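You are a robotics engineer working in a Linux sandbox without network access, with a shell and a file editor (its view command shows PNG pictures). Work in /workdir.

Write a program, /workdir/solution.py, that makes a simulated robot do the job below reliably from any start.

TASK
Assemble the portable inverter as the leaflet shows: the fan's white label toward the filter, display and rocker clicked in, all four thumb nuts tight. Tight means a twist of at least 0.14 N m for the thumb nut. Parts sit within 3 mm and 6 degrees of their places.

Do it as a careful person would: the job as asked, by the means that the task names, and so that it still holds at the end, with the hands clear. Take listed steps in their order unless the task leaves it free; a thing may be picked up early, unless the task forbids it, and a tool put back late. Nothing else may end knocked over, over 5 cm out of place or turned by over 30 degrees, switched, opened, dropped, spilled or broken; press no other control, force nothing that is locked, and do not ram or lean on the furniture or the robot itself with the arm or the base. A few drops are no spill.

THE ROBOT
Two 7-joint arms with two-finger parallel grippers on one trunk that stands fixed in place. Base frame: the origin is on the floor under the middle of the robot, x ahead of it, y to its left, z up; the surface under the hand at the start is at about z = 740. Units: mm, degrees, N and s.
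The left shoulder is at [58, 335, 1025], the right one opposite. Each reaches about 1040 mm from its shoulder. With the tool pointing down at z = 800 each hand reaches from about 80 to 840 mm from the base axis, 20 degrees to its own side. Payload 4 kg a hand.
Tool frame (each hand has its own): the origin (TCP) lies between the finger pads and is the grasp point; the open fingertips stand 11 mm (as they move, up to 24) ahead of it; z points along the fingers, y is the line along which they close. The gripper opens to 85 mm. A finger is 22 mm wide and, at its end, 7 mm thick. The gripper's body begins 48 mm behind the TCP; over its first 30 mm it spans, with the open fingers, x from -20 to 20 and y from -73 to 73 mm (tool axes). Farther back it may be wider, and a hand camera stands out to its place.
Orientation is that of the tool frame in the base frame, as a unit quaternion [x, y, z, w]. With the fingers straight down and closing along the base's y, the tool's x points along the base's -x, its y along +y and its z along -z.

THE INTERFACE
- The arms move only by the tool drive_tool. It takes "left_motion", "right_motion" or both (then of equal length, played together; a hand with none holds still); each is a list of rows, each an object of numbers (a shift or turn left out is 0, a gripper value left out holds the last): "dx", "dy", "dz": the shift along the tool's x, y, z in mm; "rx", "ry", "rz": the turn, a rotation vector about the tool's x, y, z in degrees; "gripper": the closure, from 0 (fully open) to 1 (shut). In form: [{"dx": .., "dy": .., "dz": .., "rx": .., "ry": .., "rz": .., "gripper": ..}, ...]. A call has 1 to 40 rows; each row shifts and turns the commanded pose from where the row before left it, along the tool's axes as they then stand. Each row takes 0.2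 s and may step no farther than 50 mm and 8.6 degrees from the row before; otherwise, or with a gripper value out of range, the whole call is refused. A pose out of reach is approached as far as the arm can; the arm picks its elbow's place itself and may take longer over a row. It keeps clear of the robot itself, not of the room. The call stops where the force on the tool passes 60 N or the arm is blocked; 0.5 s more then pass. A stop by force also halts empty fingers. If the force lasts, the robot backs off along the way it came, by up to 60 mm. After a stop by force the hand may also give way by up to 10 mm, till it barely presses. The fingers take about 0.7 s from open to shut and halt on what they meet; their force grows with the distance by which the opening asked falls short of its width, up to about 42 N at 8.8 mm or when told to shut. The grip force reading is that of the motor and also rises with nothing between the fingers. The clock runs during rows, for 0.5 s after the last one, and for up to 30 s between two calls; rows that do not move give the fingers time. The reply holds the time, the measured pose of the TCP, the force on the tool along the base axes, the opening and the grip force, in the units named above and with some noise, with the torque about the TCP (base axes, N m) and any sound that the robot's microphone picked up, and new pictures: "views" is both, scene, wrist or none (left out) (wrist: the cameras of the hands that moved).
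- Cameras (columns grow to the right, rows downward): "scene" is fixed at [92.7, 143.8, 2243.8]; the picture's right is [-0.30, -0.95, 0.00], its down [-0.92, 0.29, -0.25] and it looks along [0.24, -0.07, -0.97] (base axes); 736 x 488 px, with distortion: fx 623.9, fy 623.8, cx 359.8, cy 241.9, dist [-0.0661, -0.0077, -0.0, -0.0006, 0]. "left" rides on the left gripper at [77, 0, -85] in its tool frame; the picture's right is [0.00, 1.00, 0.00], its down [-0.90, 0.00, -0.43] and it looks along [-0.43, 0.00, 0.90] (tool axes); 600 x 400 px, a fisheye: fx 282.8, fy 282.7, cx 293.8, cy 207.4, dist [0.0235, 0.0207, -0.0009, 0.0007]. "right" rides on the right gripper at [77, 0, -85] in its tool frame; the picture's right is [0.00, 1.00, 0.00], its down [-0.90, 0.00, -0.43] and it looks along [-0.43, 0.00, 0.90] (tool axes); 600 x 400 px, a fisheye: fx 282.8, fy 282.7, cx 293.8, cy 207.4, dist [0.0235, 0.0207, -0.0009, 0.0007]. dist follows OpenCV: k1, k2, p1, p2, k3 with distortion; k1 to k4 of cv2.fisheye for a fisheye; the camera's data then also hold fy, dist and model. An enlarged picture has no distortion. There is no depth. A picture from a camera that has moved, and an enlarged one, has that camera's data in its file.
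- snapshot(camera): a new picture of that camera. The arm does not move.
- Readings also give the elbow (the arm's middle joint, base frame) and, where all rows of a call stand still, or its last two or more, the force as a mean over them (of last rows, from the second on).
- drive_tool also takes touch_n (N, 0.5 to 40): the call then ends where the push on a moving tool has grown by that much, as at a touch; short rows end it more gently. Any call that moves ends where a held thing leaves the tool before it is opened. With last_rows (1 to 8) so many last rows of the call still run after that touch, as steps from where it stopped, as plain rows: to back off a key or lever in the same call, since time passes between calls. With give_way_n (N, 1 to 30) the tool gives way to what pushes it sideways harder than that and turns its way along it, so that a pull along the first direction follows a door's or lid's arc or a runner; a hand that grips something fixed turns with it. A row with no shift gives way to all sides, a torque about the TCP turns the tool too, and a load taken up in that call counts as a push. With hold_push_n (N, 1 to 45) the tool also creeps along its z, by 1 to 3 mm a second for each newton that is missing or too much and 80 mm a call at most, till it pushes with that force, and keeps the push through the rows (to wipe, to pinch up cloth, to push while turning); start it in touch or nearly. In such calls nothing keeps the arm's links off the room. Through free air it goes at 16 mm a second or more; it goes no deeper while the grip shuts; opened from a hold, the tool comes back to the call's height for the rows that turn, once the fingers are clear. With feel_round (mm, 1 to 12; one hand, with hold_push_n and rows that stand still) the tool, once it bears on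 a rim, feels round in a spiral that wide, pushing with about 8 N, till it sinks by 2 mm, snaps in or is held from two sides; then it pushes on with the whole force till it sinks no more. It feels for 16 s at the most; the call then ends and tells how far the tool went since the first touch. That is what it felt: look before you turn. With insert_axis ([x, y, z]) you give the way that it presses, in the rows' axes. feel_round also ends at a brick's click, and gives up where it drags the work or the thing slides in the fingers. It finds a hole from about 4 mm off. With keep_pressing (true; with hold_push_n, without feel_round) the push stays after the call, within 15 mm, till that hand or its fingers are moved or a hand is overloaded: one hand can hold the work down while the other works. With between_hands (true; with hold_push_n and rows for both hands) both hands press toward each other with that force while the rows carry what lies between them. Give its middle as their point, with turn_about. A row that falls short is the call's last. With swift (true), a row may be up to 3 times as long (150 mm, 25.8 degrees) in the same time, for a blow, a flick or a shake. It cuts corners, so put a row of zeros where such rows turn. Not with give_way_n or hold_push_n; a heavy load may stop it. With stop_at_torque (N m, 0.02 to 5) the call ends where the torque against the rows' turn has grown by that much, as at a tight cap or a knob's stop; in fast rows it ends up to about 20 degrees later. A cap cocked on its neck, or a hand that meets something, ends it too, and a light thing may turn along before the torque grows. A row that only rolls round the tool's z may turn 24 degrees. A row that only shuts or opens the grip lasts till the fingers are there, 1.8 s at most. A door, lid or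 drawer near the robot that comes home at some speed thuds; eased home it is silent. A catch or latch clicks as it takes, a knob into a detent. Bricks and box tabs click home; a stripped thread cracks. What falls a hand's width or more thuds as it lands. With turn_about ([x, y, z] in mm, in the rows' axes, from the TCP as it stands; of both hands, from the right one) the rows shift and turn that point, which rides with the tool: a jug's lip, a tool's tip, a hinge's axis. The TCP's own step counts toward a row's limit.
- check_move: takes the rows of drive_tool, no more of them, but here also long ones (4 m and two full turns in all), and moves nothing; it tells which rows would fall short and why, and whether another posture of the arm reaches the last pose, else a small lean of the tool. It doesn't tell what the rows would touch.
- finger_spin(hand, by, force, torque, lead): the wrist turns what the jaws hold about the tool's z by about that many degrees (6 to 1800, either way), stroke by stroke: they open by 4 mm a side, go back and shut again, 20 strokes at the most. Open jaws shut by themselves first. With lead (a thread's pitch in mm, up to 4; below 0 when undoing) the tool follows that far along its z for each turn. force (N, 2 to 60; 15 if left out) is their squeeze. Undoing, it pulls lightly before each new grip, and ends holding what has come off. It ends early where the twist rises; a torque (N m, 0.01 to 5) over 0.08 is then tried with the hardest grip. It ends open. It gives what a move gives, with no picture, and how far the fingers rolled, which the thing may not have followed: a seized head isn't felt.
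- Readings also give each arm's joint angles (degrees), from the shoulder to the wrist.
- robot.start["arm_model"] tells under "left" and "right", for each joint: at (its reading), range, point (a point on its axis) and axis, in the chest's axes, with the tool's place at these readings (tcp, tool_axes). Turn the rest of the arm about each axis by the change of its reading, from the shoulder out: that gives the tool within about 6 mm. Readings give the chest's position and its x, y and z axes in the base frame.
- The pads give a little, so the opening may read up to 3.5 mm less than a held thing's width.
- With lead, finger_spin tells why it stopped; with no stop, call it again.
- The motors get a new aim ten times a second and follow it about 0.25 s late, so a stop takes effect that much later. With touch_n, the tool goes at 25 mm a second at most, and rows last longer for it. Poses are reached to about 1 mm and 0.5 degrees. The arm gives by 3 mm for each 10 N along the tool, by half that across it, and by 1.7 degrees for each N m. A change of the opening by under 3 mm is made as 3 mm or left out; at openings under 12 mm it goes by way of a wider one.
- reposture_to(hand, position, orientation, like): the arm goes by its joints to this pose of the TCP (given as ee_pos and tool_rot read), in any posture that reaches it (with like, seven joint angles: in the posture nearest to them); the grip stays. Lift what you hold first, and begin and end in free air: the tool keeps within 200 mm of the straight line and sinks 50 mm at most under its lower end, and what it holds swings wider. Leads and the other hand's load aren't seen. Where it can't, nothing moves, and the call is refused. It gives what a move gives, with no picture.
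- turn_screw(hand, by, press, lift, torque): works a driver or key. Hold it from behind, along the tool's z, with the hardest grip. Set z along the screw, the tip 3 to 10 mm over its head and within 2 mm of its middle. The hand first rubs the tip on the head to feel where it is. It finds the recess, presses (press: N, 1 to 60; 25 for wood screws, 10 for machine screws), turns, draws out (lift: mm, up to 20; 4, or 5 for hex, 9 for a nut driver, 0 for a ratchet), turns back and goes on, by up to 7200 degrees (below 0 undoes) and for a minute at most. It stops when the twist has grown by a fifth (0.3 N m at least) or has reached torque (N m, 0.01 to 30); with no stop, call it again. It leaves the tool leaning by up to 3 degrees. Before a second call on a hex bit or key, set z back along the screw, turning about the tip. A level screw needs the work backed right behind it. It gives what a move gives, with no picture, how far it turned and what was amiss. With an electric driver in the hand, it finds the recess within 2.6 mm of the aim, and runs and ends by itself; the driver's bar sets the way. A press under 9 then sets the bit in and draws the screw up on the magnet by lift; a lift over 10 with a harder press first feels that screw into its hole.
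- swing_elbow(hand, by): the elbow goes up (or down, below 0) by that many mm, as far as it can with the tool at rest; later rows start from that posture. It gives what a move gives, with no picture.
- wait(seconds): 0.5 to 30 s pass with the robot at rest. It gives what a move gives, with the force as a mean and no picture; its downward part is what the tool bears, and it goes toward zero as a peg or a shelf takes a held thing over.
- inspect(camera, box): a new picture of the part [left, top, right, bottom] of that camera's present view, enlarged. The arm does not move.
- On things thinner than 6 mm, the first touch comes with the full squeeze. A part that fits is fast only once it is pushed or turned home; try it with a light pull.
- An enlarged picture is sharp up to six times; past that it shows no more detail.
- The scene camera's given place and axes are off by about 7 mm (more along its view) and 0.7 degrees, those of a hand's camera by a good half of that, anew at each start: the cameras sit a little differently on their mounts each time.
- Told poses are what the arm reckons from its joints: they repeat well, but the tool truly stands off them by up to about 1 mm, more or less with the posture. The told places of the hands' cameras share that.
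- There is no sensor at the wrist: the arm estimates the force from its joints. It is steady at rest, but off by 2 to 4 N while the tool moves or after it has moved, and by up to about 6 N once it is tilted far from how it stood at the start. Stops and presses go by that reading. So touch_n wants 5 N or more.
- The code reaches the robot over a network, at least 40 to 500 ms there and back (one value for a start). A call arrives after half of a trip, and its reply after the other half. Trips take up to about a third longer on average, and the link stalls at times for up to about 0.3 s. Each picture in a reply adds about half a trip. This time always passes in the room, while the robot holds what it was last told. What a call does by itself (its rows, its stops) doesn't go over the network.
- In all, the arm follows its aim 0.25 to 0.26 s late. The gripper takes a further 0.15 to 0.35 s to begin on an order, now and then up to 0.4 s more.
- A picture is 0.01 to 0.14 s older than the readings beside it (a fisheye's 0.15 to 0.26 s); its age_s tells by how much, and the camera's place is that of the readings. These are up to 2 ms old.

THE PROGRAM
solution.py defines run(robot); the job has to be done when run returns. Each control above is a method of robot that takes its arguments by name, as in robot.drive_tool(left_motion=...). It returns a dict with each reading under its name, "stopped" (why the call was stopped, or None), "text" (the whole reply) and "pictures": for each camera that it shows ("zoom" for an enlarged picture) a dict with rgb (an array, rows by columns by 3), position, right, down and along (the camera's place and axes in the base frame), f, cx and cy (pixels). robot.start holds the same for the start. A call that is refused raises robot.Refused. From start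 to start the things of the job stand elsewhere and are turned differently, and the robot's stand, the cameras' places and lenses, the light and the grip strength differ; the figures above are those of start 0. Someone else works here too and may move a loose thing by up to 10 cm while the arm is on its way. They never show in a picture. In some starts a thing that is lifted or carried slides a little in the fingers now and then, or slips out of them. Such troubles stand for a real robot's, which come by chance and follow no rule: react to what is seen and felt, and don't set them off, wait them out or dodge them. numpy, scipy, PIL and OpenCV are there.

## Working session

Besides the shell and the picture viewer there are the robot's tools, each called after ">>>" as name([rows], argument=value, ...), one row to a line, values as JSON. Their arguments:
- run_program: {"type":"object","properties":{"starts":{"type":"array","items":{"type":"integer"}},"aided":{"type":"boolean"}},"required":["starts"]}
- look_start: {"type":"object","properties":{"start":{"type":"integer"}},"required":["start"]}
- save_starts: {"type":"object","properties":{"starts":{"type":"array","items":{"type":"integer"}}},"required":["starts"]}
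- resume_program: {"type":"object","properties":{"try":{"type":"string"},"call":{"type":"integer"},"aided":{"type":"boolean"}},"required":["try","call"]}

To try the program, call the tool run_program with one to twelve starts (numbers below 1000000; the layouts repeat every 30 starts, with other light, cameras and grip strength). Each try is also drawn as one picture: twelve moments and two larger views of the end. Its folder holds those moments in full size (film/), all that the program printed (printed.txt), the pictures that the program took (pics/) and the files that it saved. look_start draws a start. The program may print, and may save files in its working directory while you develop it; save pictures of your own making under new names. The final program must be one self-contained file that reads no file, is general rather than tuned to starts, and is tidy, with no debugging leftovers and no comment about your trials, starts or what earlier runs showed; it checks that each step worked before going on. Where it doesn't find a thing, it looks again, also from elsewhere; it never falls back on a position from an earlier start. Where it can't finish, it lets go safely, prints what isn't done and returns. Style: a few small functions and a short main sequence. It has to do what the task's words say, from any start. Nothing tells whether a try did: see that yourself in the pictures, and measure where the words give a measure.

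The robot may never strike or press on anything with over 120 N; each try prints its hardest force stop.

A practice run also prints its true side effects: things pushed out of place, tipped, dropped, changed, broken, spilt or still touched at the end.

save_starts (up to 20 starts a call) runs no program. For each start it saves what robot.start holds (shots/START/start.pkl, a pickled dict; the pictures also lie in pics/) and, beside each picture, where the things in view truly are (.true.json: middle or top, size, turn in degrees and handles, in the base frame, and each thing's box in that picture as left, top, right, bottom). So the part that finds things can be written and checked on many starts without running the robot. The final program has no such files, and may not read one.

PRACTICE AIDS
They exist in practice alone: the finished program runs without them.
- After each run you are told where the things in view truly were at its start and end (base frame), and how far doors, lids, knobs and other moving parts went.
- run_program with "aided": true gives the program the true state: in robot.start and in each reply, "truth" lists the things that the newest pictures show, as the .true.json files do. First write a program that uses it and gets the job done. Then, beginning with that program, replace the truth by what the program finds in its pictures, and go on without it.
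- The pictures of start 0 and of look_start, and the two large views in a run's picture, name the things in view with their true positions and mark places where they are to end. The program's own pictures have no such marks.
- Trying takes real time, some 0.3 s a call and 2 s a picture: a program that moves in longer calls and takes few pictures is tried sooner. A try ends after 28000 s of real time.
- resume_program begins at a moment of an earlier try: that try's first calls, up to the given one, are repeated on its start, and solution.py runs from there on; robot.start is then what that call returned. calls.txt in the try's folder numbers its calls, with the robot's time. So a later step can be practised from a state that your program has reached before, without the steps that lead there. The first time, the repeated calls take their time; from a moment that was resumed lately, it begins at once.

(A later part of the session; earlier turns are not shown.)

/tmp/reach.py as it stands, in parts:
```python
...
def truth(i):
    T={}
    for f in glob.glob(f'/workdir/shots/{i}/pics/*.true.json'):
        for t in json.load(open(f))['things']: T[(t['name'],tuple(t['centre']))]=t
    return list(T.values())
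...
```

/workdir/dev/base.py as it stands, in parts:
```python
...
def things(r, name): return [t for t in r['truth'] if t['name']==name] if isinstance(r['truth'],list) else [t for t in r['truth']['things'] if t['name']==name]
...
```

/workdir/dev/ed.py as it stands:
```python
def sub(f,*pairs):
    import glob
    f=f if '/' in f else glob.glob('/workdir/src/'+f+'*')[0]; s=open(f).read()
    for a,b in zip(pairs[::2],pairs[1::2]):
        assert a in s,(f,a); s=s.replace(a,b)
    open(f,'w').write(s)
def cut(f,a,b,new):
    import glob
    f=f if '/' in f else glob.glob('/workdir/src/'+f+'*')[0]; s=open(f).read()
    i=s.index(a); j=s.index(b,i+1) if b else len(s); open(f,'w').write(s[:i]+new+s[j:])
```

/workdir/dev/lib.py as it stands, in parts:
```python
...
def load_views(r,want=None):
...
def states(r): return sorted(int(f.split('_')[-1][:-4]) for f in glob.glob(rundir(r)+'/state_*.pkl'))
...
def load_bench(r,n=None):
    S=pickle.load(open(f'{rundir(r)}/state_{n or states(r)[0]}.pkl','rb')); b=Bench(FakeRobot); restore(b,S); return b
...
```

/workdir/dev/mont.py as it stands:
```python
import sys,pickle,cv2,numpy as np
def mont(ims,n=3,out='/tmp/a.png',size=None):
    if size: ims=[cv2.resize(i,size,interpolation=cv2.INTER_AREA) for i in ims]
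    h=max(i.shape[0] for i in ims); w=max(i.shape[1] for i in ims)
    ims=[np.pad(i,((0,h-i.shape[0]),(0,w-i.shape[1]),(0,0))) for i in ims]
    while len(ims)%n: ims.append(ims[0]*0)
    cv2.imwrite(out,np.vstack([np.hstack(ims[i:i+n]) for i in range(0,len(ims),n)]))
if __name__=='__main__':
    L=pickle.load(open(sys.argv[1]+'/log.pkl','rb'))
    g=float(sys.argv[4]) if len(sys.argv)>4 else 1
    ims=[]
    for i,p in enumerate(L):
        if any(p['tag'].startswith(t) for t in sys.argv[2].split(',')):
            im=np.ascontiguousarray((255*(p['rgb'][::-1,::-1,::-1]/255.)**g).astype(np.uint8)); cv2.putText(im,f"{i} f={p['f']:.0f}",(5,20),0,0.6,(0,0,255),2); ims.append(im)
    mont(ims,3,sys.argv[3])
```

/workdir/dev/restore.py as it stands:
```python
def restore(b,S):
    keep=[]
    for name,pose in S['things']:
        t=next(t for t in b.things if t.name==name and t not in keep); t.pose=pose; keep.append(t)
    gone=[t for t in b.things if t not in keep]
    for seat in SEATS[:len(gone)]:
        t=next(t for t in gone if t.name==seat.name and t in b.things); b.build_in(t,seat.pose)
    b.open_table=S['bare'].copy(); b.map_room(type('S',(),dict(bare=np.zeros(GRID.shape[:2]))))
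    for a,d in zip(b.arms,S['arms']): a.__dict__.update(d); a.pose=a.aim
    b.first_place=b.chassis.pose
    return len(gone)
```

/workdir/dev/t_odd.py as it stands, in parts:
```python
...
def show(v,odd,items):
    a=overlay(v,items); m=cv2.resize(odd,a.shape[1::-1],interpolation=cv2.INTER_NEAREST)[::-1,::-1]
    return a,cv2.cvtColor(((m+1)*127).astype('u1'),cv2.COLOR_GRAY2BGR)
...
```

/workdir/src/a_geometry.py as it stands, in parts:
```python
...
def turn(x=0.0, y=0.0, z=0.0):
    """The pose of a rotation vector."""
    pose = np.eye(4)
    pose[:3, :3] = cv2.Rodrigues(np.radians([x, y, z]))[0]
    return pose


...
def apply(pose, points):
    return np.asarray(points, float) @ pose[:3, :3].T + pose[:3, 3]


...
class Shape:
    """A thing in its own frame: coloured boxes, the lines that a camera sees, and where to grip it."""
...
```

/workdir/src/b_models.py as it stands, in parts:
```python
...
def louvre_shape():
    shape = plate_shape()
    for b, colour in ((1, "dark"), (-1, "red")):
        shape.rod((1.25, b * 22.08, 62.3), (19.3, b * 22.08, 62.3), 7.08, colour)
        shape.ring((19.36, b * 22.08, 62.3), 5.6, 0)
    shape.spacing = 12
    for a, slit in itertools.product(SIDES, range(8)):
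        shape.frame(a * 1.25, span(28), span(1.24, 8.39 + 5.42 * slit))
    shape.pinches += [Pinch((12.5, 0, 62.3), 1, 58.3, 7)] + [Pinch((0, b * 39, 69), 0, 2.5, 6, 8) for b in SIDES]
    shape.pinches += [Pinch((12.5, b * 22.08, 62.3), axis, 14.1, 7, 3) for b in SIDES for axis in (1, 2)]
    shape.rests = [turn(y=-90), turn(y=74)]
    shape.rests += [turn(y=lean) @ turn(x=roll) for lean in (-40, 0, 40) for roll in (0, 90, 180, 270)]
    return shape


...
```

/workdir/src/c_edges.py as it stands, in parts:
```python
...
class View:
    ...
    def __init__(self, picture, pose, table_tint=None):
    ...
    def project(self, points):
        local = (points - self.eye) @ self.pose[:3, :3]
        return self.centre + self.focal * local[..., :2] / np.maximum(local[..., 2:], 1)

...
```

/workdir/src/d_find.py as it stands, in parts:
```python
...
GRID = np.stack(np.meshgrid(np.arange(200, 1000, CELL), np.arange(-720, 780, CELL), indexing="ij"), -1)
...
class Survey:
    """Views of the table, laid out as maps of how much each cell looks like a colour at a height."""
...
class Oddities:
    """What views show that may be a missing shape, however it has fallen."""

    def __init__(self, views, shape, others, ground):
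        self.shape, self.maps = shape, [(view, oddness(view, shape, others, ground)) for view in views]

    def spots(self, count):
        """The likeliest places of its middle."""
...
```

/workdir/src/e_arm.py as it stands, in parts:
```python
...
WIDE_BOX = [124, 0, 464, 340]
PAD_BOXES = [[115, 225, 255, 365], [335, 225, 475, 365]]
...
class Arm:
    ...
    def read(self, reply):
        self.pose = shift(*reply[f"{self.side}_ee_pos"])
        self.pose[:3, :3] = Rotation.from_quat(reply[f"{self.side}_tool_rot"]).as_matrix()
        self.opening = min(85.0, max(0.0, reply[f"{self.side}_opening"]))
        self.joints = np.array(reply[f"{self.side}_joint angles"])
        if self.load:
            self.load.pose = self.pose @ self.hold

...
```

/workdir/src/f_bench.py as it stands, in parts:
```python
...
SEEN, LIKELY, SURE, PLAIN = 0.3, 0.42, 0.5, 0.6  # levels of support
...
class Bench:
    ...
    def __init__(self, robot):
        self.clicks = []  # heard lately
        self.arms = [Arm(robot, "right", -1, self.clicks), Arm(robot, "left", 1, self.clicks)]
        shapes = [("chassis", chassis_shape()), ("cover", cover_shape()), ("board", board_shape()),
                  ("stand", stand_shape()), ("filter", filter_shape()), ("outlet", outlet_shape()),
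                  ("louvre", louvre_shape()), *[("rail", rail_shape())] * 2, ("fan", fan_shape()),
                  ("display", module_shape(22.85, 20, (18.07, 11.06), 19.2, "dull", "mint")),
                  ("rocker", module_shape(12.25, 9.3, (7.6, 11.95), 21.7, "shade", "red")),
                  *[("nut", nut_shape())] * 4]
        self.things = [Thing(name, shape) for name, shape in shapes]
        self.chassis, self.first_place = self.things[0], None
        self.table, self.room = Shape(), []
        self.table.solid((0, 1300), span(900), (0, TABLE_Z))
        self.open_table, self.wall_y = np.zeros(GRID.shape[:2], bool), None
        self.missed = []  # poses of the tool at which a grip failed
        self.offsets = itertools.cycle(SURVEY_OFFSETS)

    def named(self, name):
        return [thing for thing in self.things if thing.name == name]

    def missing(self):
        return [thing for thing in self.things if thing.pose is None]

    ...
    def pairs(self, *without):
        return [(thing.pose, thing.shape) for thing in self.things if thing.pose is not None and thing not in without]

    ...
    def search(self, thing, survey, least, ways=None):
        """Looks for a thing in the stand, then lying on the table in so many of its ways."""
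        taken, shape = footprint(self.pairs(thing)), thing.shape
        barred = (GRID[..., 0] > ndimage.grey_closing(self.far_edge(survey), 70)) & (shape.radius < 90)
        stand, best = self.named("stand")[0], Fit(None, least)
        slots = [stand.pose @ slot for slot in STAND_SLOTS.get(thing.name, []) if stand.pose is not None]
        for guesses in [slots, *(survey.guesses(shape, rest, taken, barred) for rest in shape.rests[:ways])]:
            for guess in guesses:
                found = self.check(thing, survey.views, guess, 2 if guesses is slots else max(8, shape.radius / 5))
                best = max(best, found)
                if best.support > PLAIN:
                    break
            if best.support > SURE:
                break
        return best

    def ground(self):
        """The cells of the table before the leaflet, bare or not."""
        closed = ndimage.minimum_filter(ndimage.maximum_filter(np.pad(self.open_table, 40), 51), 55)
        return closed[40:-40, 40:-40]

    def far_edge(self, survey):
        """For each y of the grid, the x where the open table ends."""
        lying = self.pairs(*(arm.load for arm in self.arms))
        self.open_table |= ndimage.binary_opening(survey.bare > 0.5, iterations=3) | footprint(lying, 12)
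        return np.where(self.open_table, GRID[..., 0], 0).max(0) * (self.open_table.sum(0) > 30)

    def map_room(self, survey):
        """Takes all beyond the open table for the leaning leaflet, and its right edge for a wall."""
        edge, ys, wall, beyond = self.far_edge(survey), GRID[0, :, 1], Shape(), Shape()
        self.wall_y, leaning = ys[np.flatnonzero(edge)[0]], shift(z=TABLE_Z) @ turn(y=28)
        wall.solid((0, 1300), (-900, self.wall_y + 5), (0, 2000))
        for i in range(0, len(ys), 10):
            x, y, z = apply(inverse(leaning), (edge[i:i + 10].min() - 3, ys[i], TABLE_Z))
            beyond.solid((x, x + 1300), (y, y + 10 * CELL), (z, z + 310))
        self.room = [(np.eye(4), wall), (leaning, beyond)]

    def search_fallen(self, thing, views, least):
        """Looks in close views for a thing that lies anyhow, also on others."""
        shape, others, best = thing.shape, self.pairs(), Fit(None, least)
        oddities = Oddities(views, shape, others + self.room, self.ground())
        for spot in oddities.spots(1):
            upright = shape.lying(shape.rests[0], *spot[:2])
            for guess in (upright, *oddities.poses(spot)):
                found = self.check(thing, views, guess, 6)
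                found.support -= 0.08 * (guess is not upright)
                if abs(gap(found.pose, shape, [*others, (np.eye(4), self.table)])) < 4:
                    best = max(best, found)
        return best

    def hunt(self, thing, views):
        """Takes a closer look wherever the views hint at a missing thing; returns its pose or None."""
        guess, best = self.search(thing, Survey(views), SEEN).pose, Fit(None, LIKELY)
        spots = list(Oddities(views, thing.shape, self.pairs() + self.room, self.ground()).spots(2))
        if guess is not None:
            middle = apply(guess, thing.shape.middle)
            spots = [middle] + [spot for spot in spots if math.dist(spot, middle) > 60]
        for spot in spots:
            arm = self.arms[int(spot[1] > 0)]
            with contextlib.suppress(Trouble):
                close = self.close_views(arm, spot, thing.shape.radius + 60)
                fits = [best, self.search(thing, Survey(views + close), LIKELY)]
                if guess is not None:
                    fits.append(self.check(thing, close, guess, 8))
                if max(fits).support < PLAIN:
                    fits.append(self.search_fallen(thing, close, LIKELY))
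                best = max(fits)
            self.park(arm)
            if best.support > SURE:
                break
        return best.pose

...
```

```bash
cd /workdir && python - <<'EOF'
exec(open('/workdir/dev/ed.py').read())
cut('f','    def ground(','    def far_edge(','')
sub('f','''        barred = (GRID[..., 0] > ndimage.grey_closing(self.far_edge(survey), 70)) & (shape.radius < 90)
''','''        barred = ~ndimage.grey_closing(np.pad(self.map_table(survey), 30), 51)[30:-30, 30:-30] & (shape.radius < 90)
''','''    def far_edge(self, survey):
        """For each y of the grid, the x where the open table ends."""
''','''    def map_table(self, survey):
        """Adds to the cells known as table those seen bare and those under things."""
''','''        return np.where(self.open_table, GRID[..., 0], 0).max(0) * (self.open_table.sum(0) > 30)
''','''        return self.open_table
''','''        edge, ys, wall, beyond = self.far_edge(survey), GRID[0, :, 1], Shape(), Shape()
''','''        table, ys, wall, beyond = self.map_table(survey), GRID[0, :, 1], Shape(), Shape()
        edge = np.where(table, GRID[..., 0], 0).max(0) * (table.sum(0) > 30)
''','self.ground()','self.open_table','''                fits = [best, self.search(thing, Survey(views + close), LIKELY)]
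''','''                views += close
                fits = [best, self.search(thing, Survey(views), LIKELY)]
''')
sub('d','''    def __init__(self, views, shape, others, ground):
''','''    def __init__(self, views, shape, others, table):
        ground = ndimage.binary_erosion(ndimage.binary_fill_holes(table), iterations=2)
''')
sub('b','''    shape.rests += [turn(y=lean) @ turn(x=roll) for lean in (-40, 0, 40) for roll in (0, 90, 180, 270)]
''','')
EOF
cat > dev/t_lean.py <<'EOF'
exec(open('/workdir/dev/lib.py').read())
for d in sorted(glob.glob('/workdir/runs/01[456]_start*'))[int(sys.argv[1])::2]:
    run=os.path.basename(d); L=int(run.split('start')[1])%30
    if L not in (1,2,3,7,11,13,15,20,27,21,26,17,6) or not states(run): continue
    b=load_bench(run); V=load_views(run); t=b.named('louvre')[0]; t.pose=None; t0=time.time()
    T=[x for x in truth(L) if x['name'].startswith('louv')]; T=T[0]['centre'] if T else None
    W=[v for v in V.values() if v.m['box']==WIDE_BOX][:6]
    g=b.search(t,Survey(W),SEEN); S=[(s,round(float(Oddities.score),2)) for s in Oddities(W,t.shape,b.pairs()+b.room,b.open_table).spots(2)]
    print(run,L,T,'guess %.2f'%g.support,g.pose is not None and apply(g.pose,t.shape.middle).round(),S,end=' ')
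    C=[v for v in V.values() if v.m['box'] not in [WIDE_BOX]+PAD_BOXES and v.m['n']>41 and S and np.linalg.norm(v.project(S[0][0])-300)<150][:2]
    if len(C)==2:
        f=b.search_fallen(t,C,0.3); print('%.2f'%f.support,f.pose is not None and apply(f.pose,t.shape.middle).round(),end='')
    print('',round(time.time()-t0))
    if L==17:
        t.pose=f.pose; t=b.missing()[-1]; print(t.name,[(s,round(float(Oddities.score),2)) for s in Oddities(W+C,t.shape,b.pairs()+b.room,b.open_table).spots(3)],b.search(t,Survey(W+C),SEEN))
EOF
export OMP_NUM_THREADS=1 OPENBLAS_NUM_THREADS=1; (python dev/t_lean.py 0 > /tmp/p1 2>&1 & python dev/t_lean.py 1 > /tmp/p2 2>&1; wait); cat /tmp/p1 /tmp/p2 | sed 's/array//g; s/  */ /g'
```

```text
014_start122 2 [506.0, -312.0, 754.0] guess 0.83 [ 504. -312. 754.] [(([ 497., -318., 746.]), 0.45)] 7
014_start126 6 [423.0, -333.0, 744.0] guess 0.89 [ 422. -333. 746.] [(([ 419., -318., 746.]), 0.46)] 10
014_start131 11 [618.0, -267.0, 755.0] guess 0.85 [ 618. -266. 754.] [(([ 611., -264., 746.]), 0.38)] 7
015_start133 13 [729.0, -248.0, 755.0] guess 0.76 [ 727. -249. 754.] [(([ 731., -234., 746.]), 0.58), (([ 644., -255., 854.]), 0.13)] 7
015_start141 21 [772.0, -281.0, 769.0] guess 0.31 [ 782. -279. 732.] [(([ 794., -273., 746.]), 0.34), (([ 707., -252., 854.]), 0.13)] 11
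016_start137 17 [412.0, -184.0, 744.0] guess 0.81 [ 412. -184. 744.] [(([ 410., -177., 746.]), 0.58)] 0.62 [ 411. -183. 745.] 21
nut [(([ 893., -108., 746.]), 0.53), (([761., -93., 854.]), 0.46), (([ 848., -102., 770.]), 0.41)] Fit(pose=([[ 0.97, -0.24, 0.09, 654.17],
 [ 0.02, -0.29, -0.96, -65.96],
 [ 0.25, 0.93, -0.27, 749.16],
 [ 0. , 0. , 0. , 1. ]]), support=np.float64(0.48013558309546583))
014_start121 1 [722.0, -271.0, 755.0] guess 0.67 [ 722. -270. 754.] [(([ 737., -267., 746.]), 0.57), (([ 647., -276., 854.]), 0.31)] 7
014_start123 3 [536.0, -405.0, 755.0] guess 0.30 False [(([ 251., -246., 770.]), 0.15)] 7
014_start127 7 [568.0, -246.0, 755.0] guess 0.33 [ 259. -253. 745.] [(([ 278., -273., 854.]), 0.34), (([563., -93., 794.]), 0.24)] 11
015_start135 15 [528.0, -333.0, 755.0] guess 0.76 [ 528. -335. 756.] [(([ 518., -330., 746.]), 0.36)] 7
015_start137 17 [412.0, -184.0, 744.0] guess 0.78 [ 412. -184. 744.] [(([ 413., -180., 746.]), 0.57)] 9
Traceback (most recent call last):
 File "/workdir/dev/t_lean.py", line 15, in <module>
 t.pose=f.pose; t=b.missing()[-1]; print(t.name,[(s,round(float(Oddities.score),2)) for s in Oddities(W+C,t.shape,b.pairs()+b.room,b.open_table).spots(3)],b.search(t,Survey(W+C),SEEN))
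 ^
NameError: name 'f' is not defined
```

```bash
cd /workdir && export OMP_NUM_THREADS=1 OPENBLAS_NUM_THREADS=1; python - <<'EOF'
__name__='x'
exec(open('/workdir/dev/t_odd.py').read())
ims=[]
for run,name in (('014_start123','louvre'),('014_start127','louvre'),('016_start137','nut')):
    b=load_bench(run); V=load_views(run); t=b.named(name)[-1]; t.pose=None
    W=[v for v in V.values() if v.m['box']==WIDE_BOX][:6]; print([ (v.m['n'],v.m['side']) for v in W])
    b.map_table(Survey(W)); O=Oddities(W,t.shape,b.pairs()+b.room,b.open_table)
    for v,o in O.maps[4:]: ims+=show(v,o,[])
    ims.append(cv2.cvtColor((b.open_table*100+ndimage.binary_fill_holes(b.open_table)*150).astype('u1')[::-1,::-1],cv2.COLOR_GRAY2BGR))
mont(ims,5,size=(300,300))
EOF
```

```text
[(4, 'right'), (7, 'right'), (10, 'right'), (23, 'left'), (26, 'left'), (29, 'left')]
[(4, 'right'), (7, 'right'), (10, 'right'), (23, 'left'), (26, 'left'), (29, 'left')]
[(4, 'left'), (7, 'left'), (10, 'left'), (23, 'right'), (26, 'right'), (29, 'right')]
```

View /tmp/a.png

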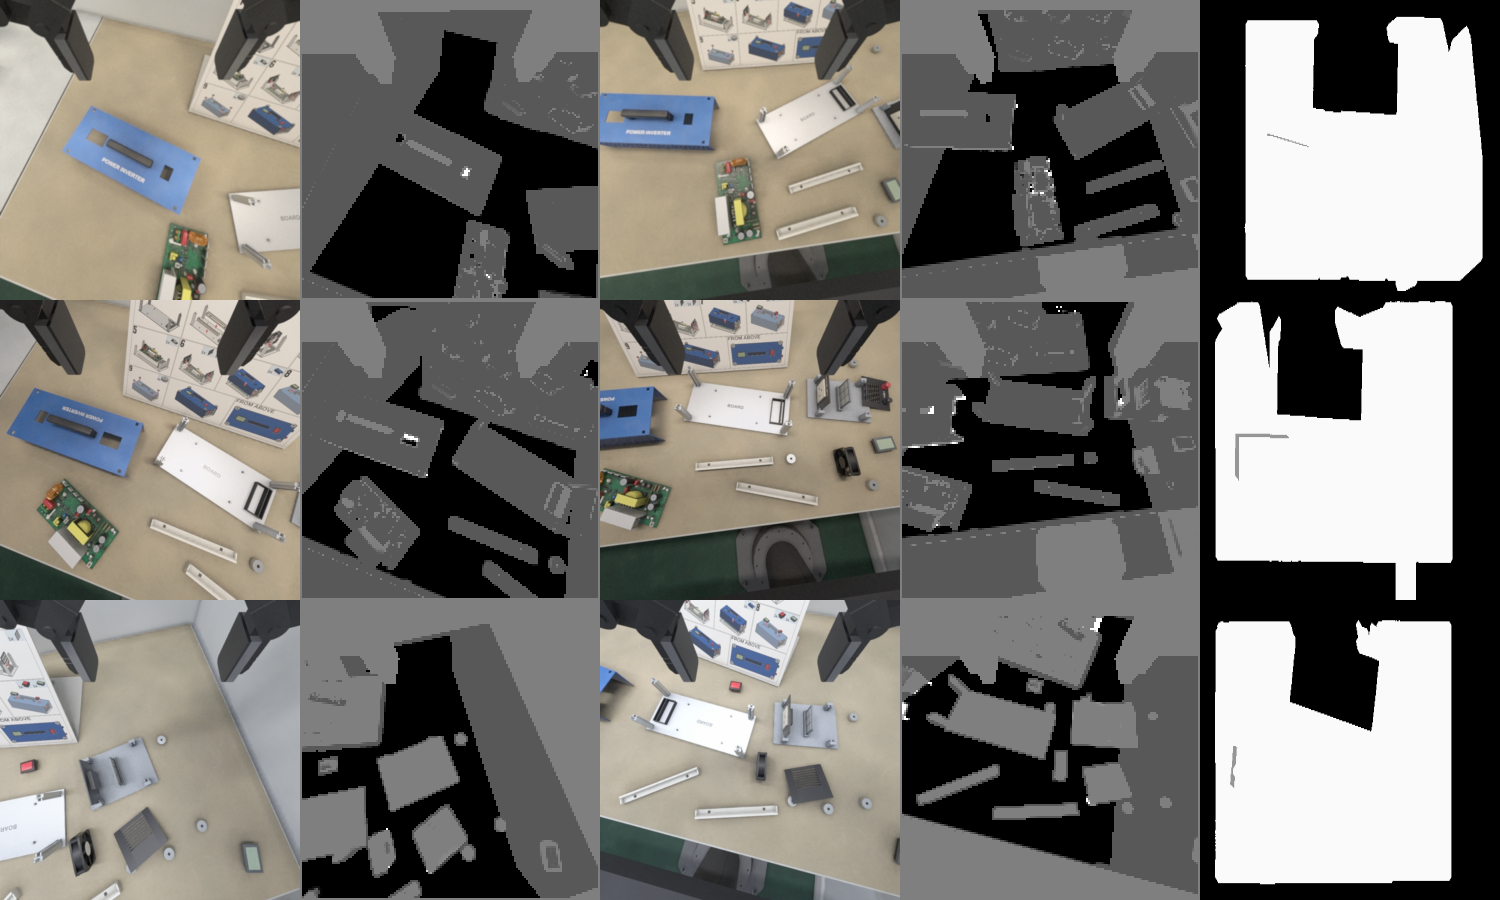

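```bash
cd /workdir && ls && wc -l src/* && cat build.sh && cat src/a_* src/b_*
```

```text
__pycache__
build.sh
dev
pics
runs
shots
solution.py
src
start0
  169 src/a_geometry.py
  257 src/b_models.py
  231 src/c_edges.py
  228 src/d_find.py
  162 src/e_arm.py
  304 src/f_bench.py
  177 src/g_plan.py
  127 src/h_steps.py
  280 src/i_job.py
 1935 total
#!/bin/sh
# ./build.sh dev|final
cd /workdir
if [ "$1" = final ]; then cat src/*.py | grep -v '#DEV' > solution.py; else cat src/*.py dev/hook.py $2 > solution.py; fi
python -m py_compile solution.py && wc -l solution.py
"""Assembles the portable inverter. Units: mm, degrees, N; poses are 4x4 matrices."""
import contextlib
import copy
import functools
import itertools
import math
from dataclasses import dataclass

import cv2
import numpy as np
from scipy import ndimage, optimize, spatial
from scipy.spatial.transform import Rotation

TABLE_Z = 740.0
SIDES = (1, -1)


class Trouble(Exception):
    """A step did not work out."""


# ---------------------------------------------------------------- geometry

def shift(x=0.0, y=0.0, z=0.0):
    pose = np.eye(4)
    pose[:3, 3] = x, y, z
    return pose


def turn(x=0.0, y=0.0, z=0.0):
    """The pose of a rotation vector."""
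    pose = np.eye(4)
    pose[:3, :3] = cv2.Rodrigues(np.radians([x, y, z]))[0]
    return pose


def inverse(pose):
    return np.linalg.inv(pose)


def apply(pose, points):
    return np.asarray(points, float) @ pose[:3, :3].T + pose[:3, 3]


def unit(vectors):
    return vectors / (np.linalg.norm(vectors, axis=-1, keepdims=True) + 1e-12)


def span(half, middle=0.0):
    return middle - half, middle + half


def rotation_of(pose):
    return Rotation.from_matrix(pose[:3, :3]).as_rotvec(degrees=True)


def heading(vector):
    return math.degrees(math.atan2(vector[1], vector[0]))


def arccos(value):
    return math.degrees(math.acos(min(1.0, max(-1.0, value))))


def apart(a, b):
    """Distance and angle between two poses."""
    return np.linalg.norm(a[:3, 3] - b[:3, 3]), arccos((np.sum(a[:3, :3] * b[:3, :3]) - 1) / 2)


class Shape:
    """A thing in its own frame: coloured boxes, the lines that a camera sees, and where to grip it."""

    def __init__(self, spacing=3.0, colour=""):
        self.spacing, self.colour = spacing, colour
        self.boxes, self.colours = np.zeros((0, 2, 3)), []
        self.marks = np.zeros((0, 10))  # point, direction, normal of a flat figure, radius of a rod
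        self.pinches = []
        self.symmetries = [np.eye(4)]
        self.rests = [np.eye(4)]  # the ways it can lie on the table

    def line(self, start, end, radius=0.0, normal=(0, 0, 0)):
        start, end = np.array(start, float), np.array(end, float)
        count = max(1, round(2.2 * np.sqrt(np.linalg.norm(end - start) / self.spacing)))
        marks = [[*(start + (end - start) * (i + 0.8) / (count + 0.6)), *unit(end - start), *normal, radius]
                 for i in range(count)]
        self.marks = np.vstack([self.marks, marks])

    def outline(self, corners):
        for start, end in zip(corners, corners[1:] + corners[:1]):
            self.line(start, end)

    def frame(self, xs, ys, zs):
        """The edges of a box, or of a rectangle or line where ranges are single numbers."""
        corners = list(itertools.product(*map(np.atleast_1d, (xs, ys, zs))))
        normal = (np.ptp(corners, 0) == 0) * (len(corners) == 4)
        for start, end in itertools.combinations(corners, 2):
            if np.count_nonzero(np.subtract(start, end)) == 1:
                self.line(start, end, normal=normal)

    def ring(self, centre, radius, axis=2):
        u, v = np.delete(np.eye(3), axis, 0)
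        angles = np.linspace(0, 2 * np.pi, round(10 * np.sqrt(radius / self.spacing)), endpoint=False)
        marks = [[*(centre + radius * (c * u + s * v)), *(c * v - s * u), *np.eye(3)[axis], 0]
                 for c, s in zip(np.cos(angles), np.sin(angles))]
        self.marks = np.vstack([self.marks, marks])

    def solid(self, xs, ys, zs, colour=None):
        self.boxes = np.vstack([self.boxes, [np.sort([xs, ys, zs]).T]])
        self.colours = self.colours + [self.colour if colour is None else colour]
        self.corners = np.array([corner for box in self.boxes for corner in itertools.product(*box.T)])
        self.middle = (self.corners.min(0) + self.corners.max(0)) / 2
        self.radius = np.linalg.norm(self.corners - self.middle, axis=1).max()

    def box(self, xs, ys, zs, colour=None):
        self.solid(xs, ys, zs, colour)
        self.frame(xs, ys, zs)

    def rod(self, start, end, radius, colour=None):
        self.line(start, end, radius)
        self.line(start, end, -radius)
        pad = 0.8 * radius * np.equal(start, end)
        self.solid(*zip(np.minimum(start, end) - pad, np.maximum(start, end) + pad), colour)

    def joined(self, other, pose):
        """A copy that also has the other shape's boxes, at a pose square to its axes."""
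        whole = copy.copy(self)
        for box, colour in zip(other.boxes, other.colours):
            whole.solid(*apply(pose, box).T, colour)
        return whole

    def lying(self, rest, x=0.0, y=0.0, yaw=0.0):
        """Its pose on the table, with its middle over a point."""
        pose = rest @ shift(*-self.middle)
        return shift(x, y, TABLE_Z - apply(pose, self.corners)[:, 2].min()) @ turn(z=yaw) @ pose


def entries(starts, ends, boxes, margin=0.0):
    """At what share of its length each ray enters each box grown by the margin; inf if never."""
    starts = np.reshape(starts, (-1, 1, 3))
    rays = np.reshape(ends, (-1, 1, 3)) - starts + 1e-9
    low, high = (boxes[:, 0] - margin - starts) / rays, (boxes[:, 1] + margin - starts) / rays
    enter, leave = np.minimum(low, high).max(2), np.maximum(low, high).min(2)
    return np.where((enter < leave) & (leave > 0), enter, np.inf)


def hidden(points, eye, pose, shape, margin):
    """Which points have the shape between them and the eye."""
    off_ray = np.linalg.norm(np.cross(unit(points - eye), apply(pose, shape.middle) - eye), axis=1)
    near, back = off_ray < shape.radius + 1, inverse(pose)
    near[near] = (entries(apply(back, points[near]), apply(back, eye), shape.boxes, margin) < 1).any(1)
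    return near


def gap(pose, shape, others, enough=40.0):
    """The least clearance, up to enough, between a shape and other (pose, shape) pairs."""
    least, back = enough, inverse(pose)
    for other_pose, other in others:
        relative = back @ other_pose
        if math.dist(apply(relative, other.middle), shape.middle) - shape.radius - other.radius > least:
            continue
        turned = relative[:3, :3].T
        axes = np.vstack([np.eye(3), turned, np.cross(np.eye(3)[:, None], turned).reshape(9, 3)])
        axes = unit(axes[np.abs(axes).max(1) > 1e-3]).T
        between = np.abs((shape.boxes.mean(1) @ axes)[:, None] - apply(relative, other.boxes.mean(1)) @ axes)
        widths = (np.ptp(shape.boxes, 1) @ np.abs(axes))[:, None] + np.ptp(other.boxes, 1) @ np.abs(turned @ axes)
        least = min(least, (between - widths / 2).max(2).min())
    return least


# ---------------------------------------------------------------- the parts and the hand

STUD_X, STUD_Y = 119.38, 49.66
FLOOR_Z = 5.7  # top of the chassis' base plate
HALF_TURN = [np.eye(4), turn(z=180)]


@dataclass
class Pinch:
    """Pads close along an axis on a point, and their tips pass that point by the depth."""
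    point: tuple
    axis: int
    width: float
    depth: float
    cost: float = 0.0


def stud_shape():
    """What shows of a stud above the cover."""
    shape = Shape(0.3)
    shape.rod((0, 0, 1), (0, 0, 6), 2.47)
    shape.ring((0, 0, 8), 1.4)
    return shape


def chassis_shape():
    shape = Shape(3)
    shape.box(span(131), span(55.76), (2.44, FLOOR_Z), "pale")
    shape.solid(span(128), span(53), (0, 2.44))
    for a, b in itertools.product(SIDES, SIDES):
        post = a * 112.34, a * 126.44
        shape.box(post, (b * 45.16, b * 53.17), (FLOOR_Z, 80))
        shape.solid(post, (b * 46, b * 52.46), (80, 82))
        shape.frame(post, (b * 46, b * 52.46), 82)
        for outer, inner, top in ((114.33, 117.85, 116.45), (124.43, 120.93, 122.32)):
            shape.solid((a * outer, a * inner), (b * 40.62, b * 45.16), (FLOOR_Z, 82))
            shape.frame((a * outer, a * top), (b * 40.62, b * 45.16), 82)
            shape.frame(a * outer, b * 40.62, (FLOOR_Z, 76))
        shape.rod((a * STUD_X, b * STUD_Y, 82), (a * STUD_X, b * STUD_Y, 91), 2.47)
        shape.ring((a * STUD_X, b * STUD_Y, 92), 1.4)
        shape.pinches.append(Pinch((a * STUD_X, b * 49, 74), 0, 14.1, 10))
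        peg = a * 60.19 - 8.03, b * 36.62
        shape.rod((*peg, FLOOR_Z), (*peg, 10.6), 2.47)
        shape.ring((*peg, 12.63), 1.21)
    shape.frame((83.51, 117.15), span(32.85), (FLOOR_Z, 19.7))
    shape.frame((85.82, 106.84), span(30.61), FLOOR_Z)
    shape.frame((85.05, 107.49), span(31.3), 19.7)
    for xs in ((83.51, 85.4), (107.2, 109.6), (115.3, 117.15)):
        shape.solid(xs, span(32.85), (FLOOR_Z, 19.7), "dark")
    for b in SIDES:
        shape.solid((83.51, 117.15), (b * 31, b * 32.85), (FLOOR_Z, 19.7), "dark")
    return shape


def rail_shape():
    shape = Shape(1.5, "pale")
    shape.box(span(88.2), span(8.1), (0, 7.78))
    shape.solid(span(88.2), (2.56, 8.1), (0, 13))
    shape.solid(span(88.2), (4.49, 8.1), (0, 17.75))
    shape.frame(span(88.2), (4.49, 8.1), 17.75)
    shape.frame(span(84.6), 2.56, 7.78)
    for a in SIDES:
        shape.frame(span(2.83, a * 60.17), span(2.83, -2.53), 7.78)
        shape.solid((a * 84.6, a * 88.2), span(8.1), (0, 13))
        shape.solid((a * 86.41, a * 88.2), span(8.1), (0, 17.75))
        shape.frame((a * 86.41, a * 88.2), (-8.1, 2.56), 17.75)
        shape.frame(a * 88.2, span(8.1), (7.78, 17.75))
    shape.pinches = [Pinch((x, 0, 6), 1, 16.2, 4, abs(x) / 8) for x in (0, 25, -25, 50, -50)]
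    shape.rests += [turn(x=-90), turn(x=135)]
    return shape


def fan_shape():
    shape = Shape(2.5, "dark")
    corner = [(30, 20.1), (28.1, 27.6), (27.6, 28.1), (20.1, 30)]
    for x in (10, 6.46, -6.46, -10):
        shape.outline([apply(shift(z=30) @ turn(x=angle), (x, y, z)) for angle in (0, 90, 180, 270) for y, z in corner])
    for a, (y, z) in itertools.product(SIDES, corner[::3] + corner[1:2]):
        shape.solid((a * 6.46, a * 10), span(y), span(z, 30))
    shape.solid(span(9), span(27), span(27, 30))
    shape.solid((9, 10.4), span(7), span(7, 30), "label")
    shape.solid((-9, -10.1), span(7), span(7, 30), "black")
    shape.ring((10.5, 0, 30), 10.6, 0)
    for a, b in itertools.product(SIDES, SIDES):
        shape.ring((-10, 25 * a, 30 + 25 * b), 1.74, 0)
    shape.pinches = [Pinch((0, 0, 52), 0, 20, 8), Pinch((-1, 0, 42), 1, 60, 8, 2)]
    shape.rests += [turn(y=90), turn(y=-90)]
    return shape


def filter_shape():
    shape = Shape(2, "mesh")
    shape.box(span(1.9), span(30), (0, 60))
    for a in SIDES:
        shape.frame(a * 1.9, span(26), span(26, 30))
        for bar in (-9, 9):
            shape.frame(a * 1.9, span(0.9, bar), span(26, 30))
            shape.frame(a * 1.9, span(26), span(0.9, 30 + bar))
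    shape.pinches = [Pinch((0, 0, 56), 0, 3.8, 3), Pinch((0, 0, 25), 1, 60, 1, 2)]
    shape.symmetries = HALF_TURN
    shape.rests = [turn(y=90)]
    return shape


def board_shape():
    shape = Shape(2)
    shape.box(span(84), span(41), (2.53, 4.13), "green")
    shape.solid(span(78), span(30), (0, 2.53))
    shape.box((0.58, 44.48), (-4.07, 10.05), (12, 47.8), "yellow")
    shape.solid((6, 39), (-11, 17), (4, 38))
    shape.box((-10.93, 55.04), (-41.04, -19.26), (28.1, 48), "pale")
    shape.solid((-10.93, 55.04), (-24, -19.26), (4, 28.1))
    shape.box((-78.74, -54.29), (-14.35, -4.68), (5, 25.2), "red")
    shape.solid((-80, -60), (-3, 31), (4, 39))
    for x, y, top, radius in ((-4, 31.06, 39.1, 6.8), (65.7, 17.5, 30, 5.9), (67.2, 0, 30, 5.9)):
        shape.ring((x, y, top), radius)
        shape.rod((x, y, 5), (x, y, top), radius + 1)
    shape.pinches = [Pinch((14, -15.5, 44), 1, 51.1, 4.5)]
    return shape


def plate_shape():
    shape = Shape(1.5, "dark")
    shape.box(span(1.25), span(44.6), (0, 75.8))
    for y in (0, 22, -22):
        shape.pinches += [Pinch((0, y, 69), 0, 2.5, 7, abs(y) / 4), Pinch((0, y, 37.9), 2, 75.8, 4, 1 + abs(y) / 20)]
    shape.pinches += [Pinch((0, b * 38, 34), 0, 2.5, 6, 1) for b in SIDES] + [Pinch((0, 0, 6), 0, 2.5, 6, 1)]
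    return shape


def outlet_shape():
    shape = plate_shape()
    shape.box((-4.9, -1.25), span(22.9), (14, 58.4), "label")
    shape.box((1.25, 10.6), span(18.44), (19.2, 55.3))
    for y, z in ((0, 44.7), (9.55, 32.6), (-9.55, 32.6)):
        shape.ring((-4.9, y, z), 2.6, 0)
    shape.rests = [turn(y=90), turn(y=-90)]
    return shape


def louvre_shape():
    shape = plate_shape()
    for b, colour in ((1, "dark"), (-1, "red")):
        shape.rod((1.25, b * 22.08, 62.3), (19.3, b * 22.08, 62.3), 7.08, colour)
        shape.ring((19.36, b * 22.08, 62.3), 5.6, 0)
    shape.spacing = 12
    for a, slit in itertools.product(SIDES, range(8)):
        shape.frame(a * 1.25, span(28), span(1.24, 8.39 + 5.42 * slit))
    shape.pinches += [Pinch((12.5, 0, 62.3), 1, 58.3, 7)] + [Pinch((0, b * 39, 69), 0, 2.5, 6, 8) for b in SIDES]
    shape.pinches += [Pinch((12.5, b * 22.08, 62.3), axis, 14.1, 7, 3) for b in SIDES for axis in (1, 2)]
    shape.rests = [turn(y=-90), turn(y=74)]
    return shape


def cover_shape():
    shape = Shape(1.5, "blue")
    for xs, ys in (((-131.3, -100.58), span(14)), ((-59.93, 70.41), span(14)), ((90, 131.3), span(14)),
                   (span(131.3), (13.31, 55.9)), (span(131.3), (-13.31, -55.9))):
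        shape.solid(xs, ys, (75.44, 77.44))
    shape.frame(span(131.3), span(55.9), 77.44)
    shape.frame((-100.58, -59.93), span(13.31), 77.44)
    shape.frame((70.41, 90), span(13.31), 77.44)
    for b in SIDES:
        shape.box(span(131.3), (b * 53.93, b * 55.9), (0, 77.4))
        shape.box((b * 36.9, b * 47.5), span(6.8), (77.44, 98), "dark")
        for a in SIDES:
            shape.frame(span(3.13, a * 119.33), span(3.13, b * 49.63), 77.44)
    shape.box(span(47.7), span(7.8), (98, 108), "dark")
    shape.pinches = [Pinch((0, 0, 103), 1, 15.6, 11)]
    return shape


def module_shape(bezel, body, face, top, bezel_colour, colour):
    """The display or the rocker: a body under a bezel, with a coloured face."""
    shape = Shape(0.7, bezel_colour)
    shape.box(span(bezel), span(15.9), (11.2, 18.95))
    shape.box(span(body), span(13), (2, 11.2), "shade")
    shape.solid(span(body - 1), span(12), (0, 2))
    shape.solid(span(face[0]), span(face[1]), (18, top), colour)
    shape.frame(span(face[0]), span(face[1]), (19.1, top) if top > 20 else top)
    shape.pinches = [Pinch((0, 0, 15), 1, 31.8, 2.3), Pinch((0, 0, 15), 0, 2 * bezel, 2.3)]
    shape.symmetries = HALF_TURN
    shape.rests += [turn(x=180), turn(x=78), turn(y=78)]
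    return shape


def nut_shape():
    shape = Shape(0.4, "pale")
    for x, y in ((10.3, 4), (7.8, 7.8), (4, 10.3)):
        shape.solid(span(x), span(y), (3, 12.9))
    shape.solid(span(5), span(5), (0, 3))
    shape.solid(span(1.3), span(1.3), (0, 13), "shade")
    shape.ring((0, 0, 13), 10.25)
    shape.ring((0, 0, 13), 2.82)
    shape.line((0, 0, 4), (0, 0, 11), 11.06)
    shape.line((0, 0, 4), (0, 0, 11), -11.06)
    shape.pinches = [Pinch((0, 0, 8), 1, 22, 5)]
    shape.symmetries = [turn(z=yaw) for yaw in range(0, 360, 30)]
    shape.rests += [turn(x=90)]
    return shape


def stand_shape():
    shape = Shape(4)
    shape.box(span(80.1), span(55.9), (0, 7), "grey")
    for a, b in itertools.product(SIDES, SIDES):
        shape.box(span(7, a * 55.1), (b * 46, b * 53.1), (7, 37))
        for c in SIDES:
            shape.solid((a * 55.1 + c * 1.6, a * 55.1 + c * 5), (b * 40.56, b * 46), (7, 37))
    shape.box(span(5.38), span(33.8), (7, 20.9))
    return shape


def tip_z(opening):
    """How far the fingertips stand ahead of the TCP."""
    return math.sqrt(57.5 ** 2 - (opening / 2 - 5.6) ** 2) - 33.2


@functools.cache
def finger_shape(opening):
    shape, inner, tip = Shape(0.5), opening / 2, tip_z(opening)
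    for b in SIDES:
        shape.solid(span(11), (b * inner, b * (inner + 7.2)), (tip - 37.5, tip))
        shape.solid(span(7.5), (b * inner, b * (inner + 14)), (tip - 38, tip - 6))
        shape.solid(span(20), (b * inner, b * (inner + 33)), (tip - 58, tip - 37))
    shape.solid(span(20), span(max(50, inner + 31)), (-95, tip - 58))
    shape.solid(span(20), span(69), (-100, -52))
    return shape


@functools.cache
def hand_shape(opening):
    """Fingers, body, cameras and wrist, the latter with some room around them."""
    shape = copy.copy(finger_shape(opening))
    shape.solid(span(41), span(41), (-150, -58))
    shape.solid((-57, 70), span(20), (-120, -74))
    shape.solid((60, 106), span(21), (-116, -70))
    shape.solid((-48, 87), span(52), (-200, -130))
    shape.solid(span(50), span(50), (-360, -150))
    return shape


def pad_shape():
    """The lines that a hand's camera sees on its own open fingers."""
    shape = Shape(1.5)
    for b in SIDES:
        shape.solid(span(11), (b * 42.75, b * 49.4), (-26.45, 5))
        shape.frame(-11, b * 42.75, (-18, 5))
        for y in (42.75, 44.35, 49.4):
            shape.frame(11, b * y, (-26.45, 5))
    shape.spacing = 0.3
    for b in SIDES:
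        shape.frame(11, (b * 44.35, b * 49.4), -26.45)
        shape.frame(10, (b * 43.25, b * 48.9), 9.1)
    return shape
```

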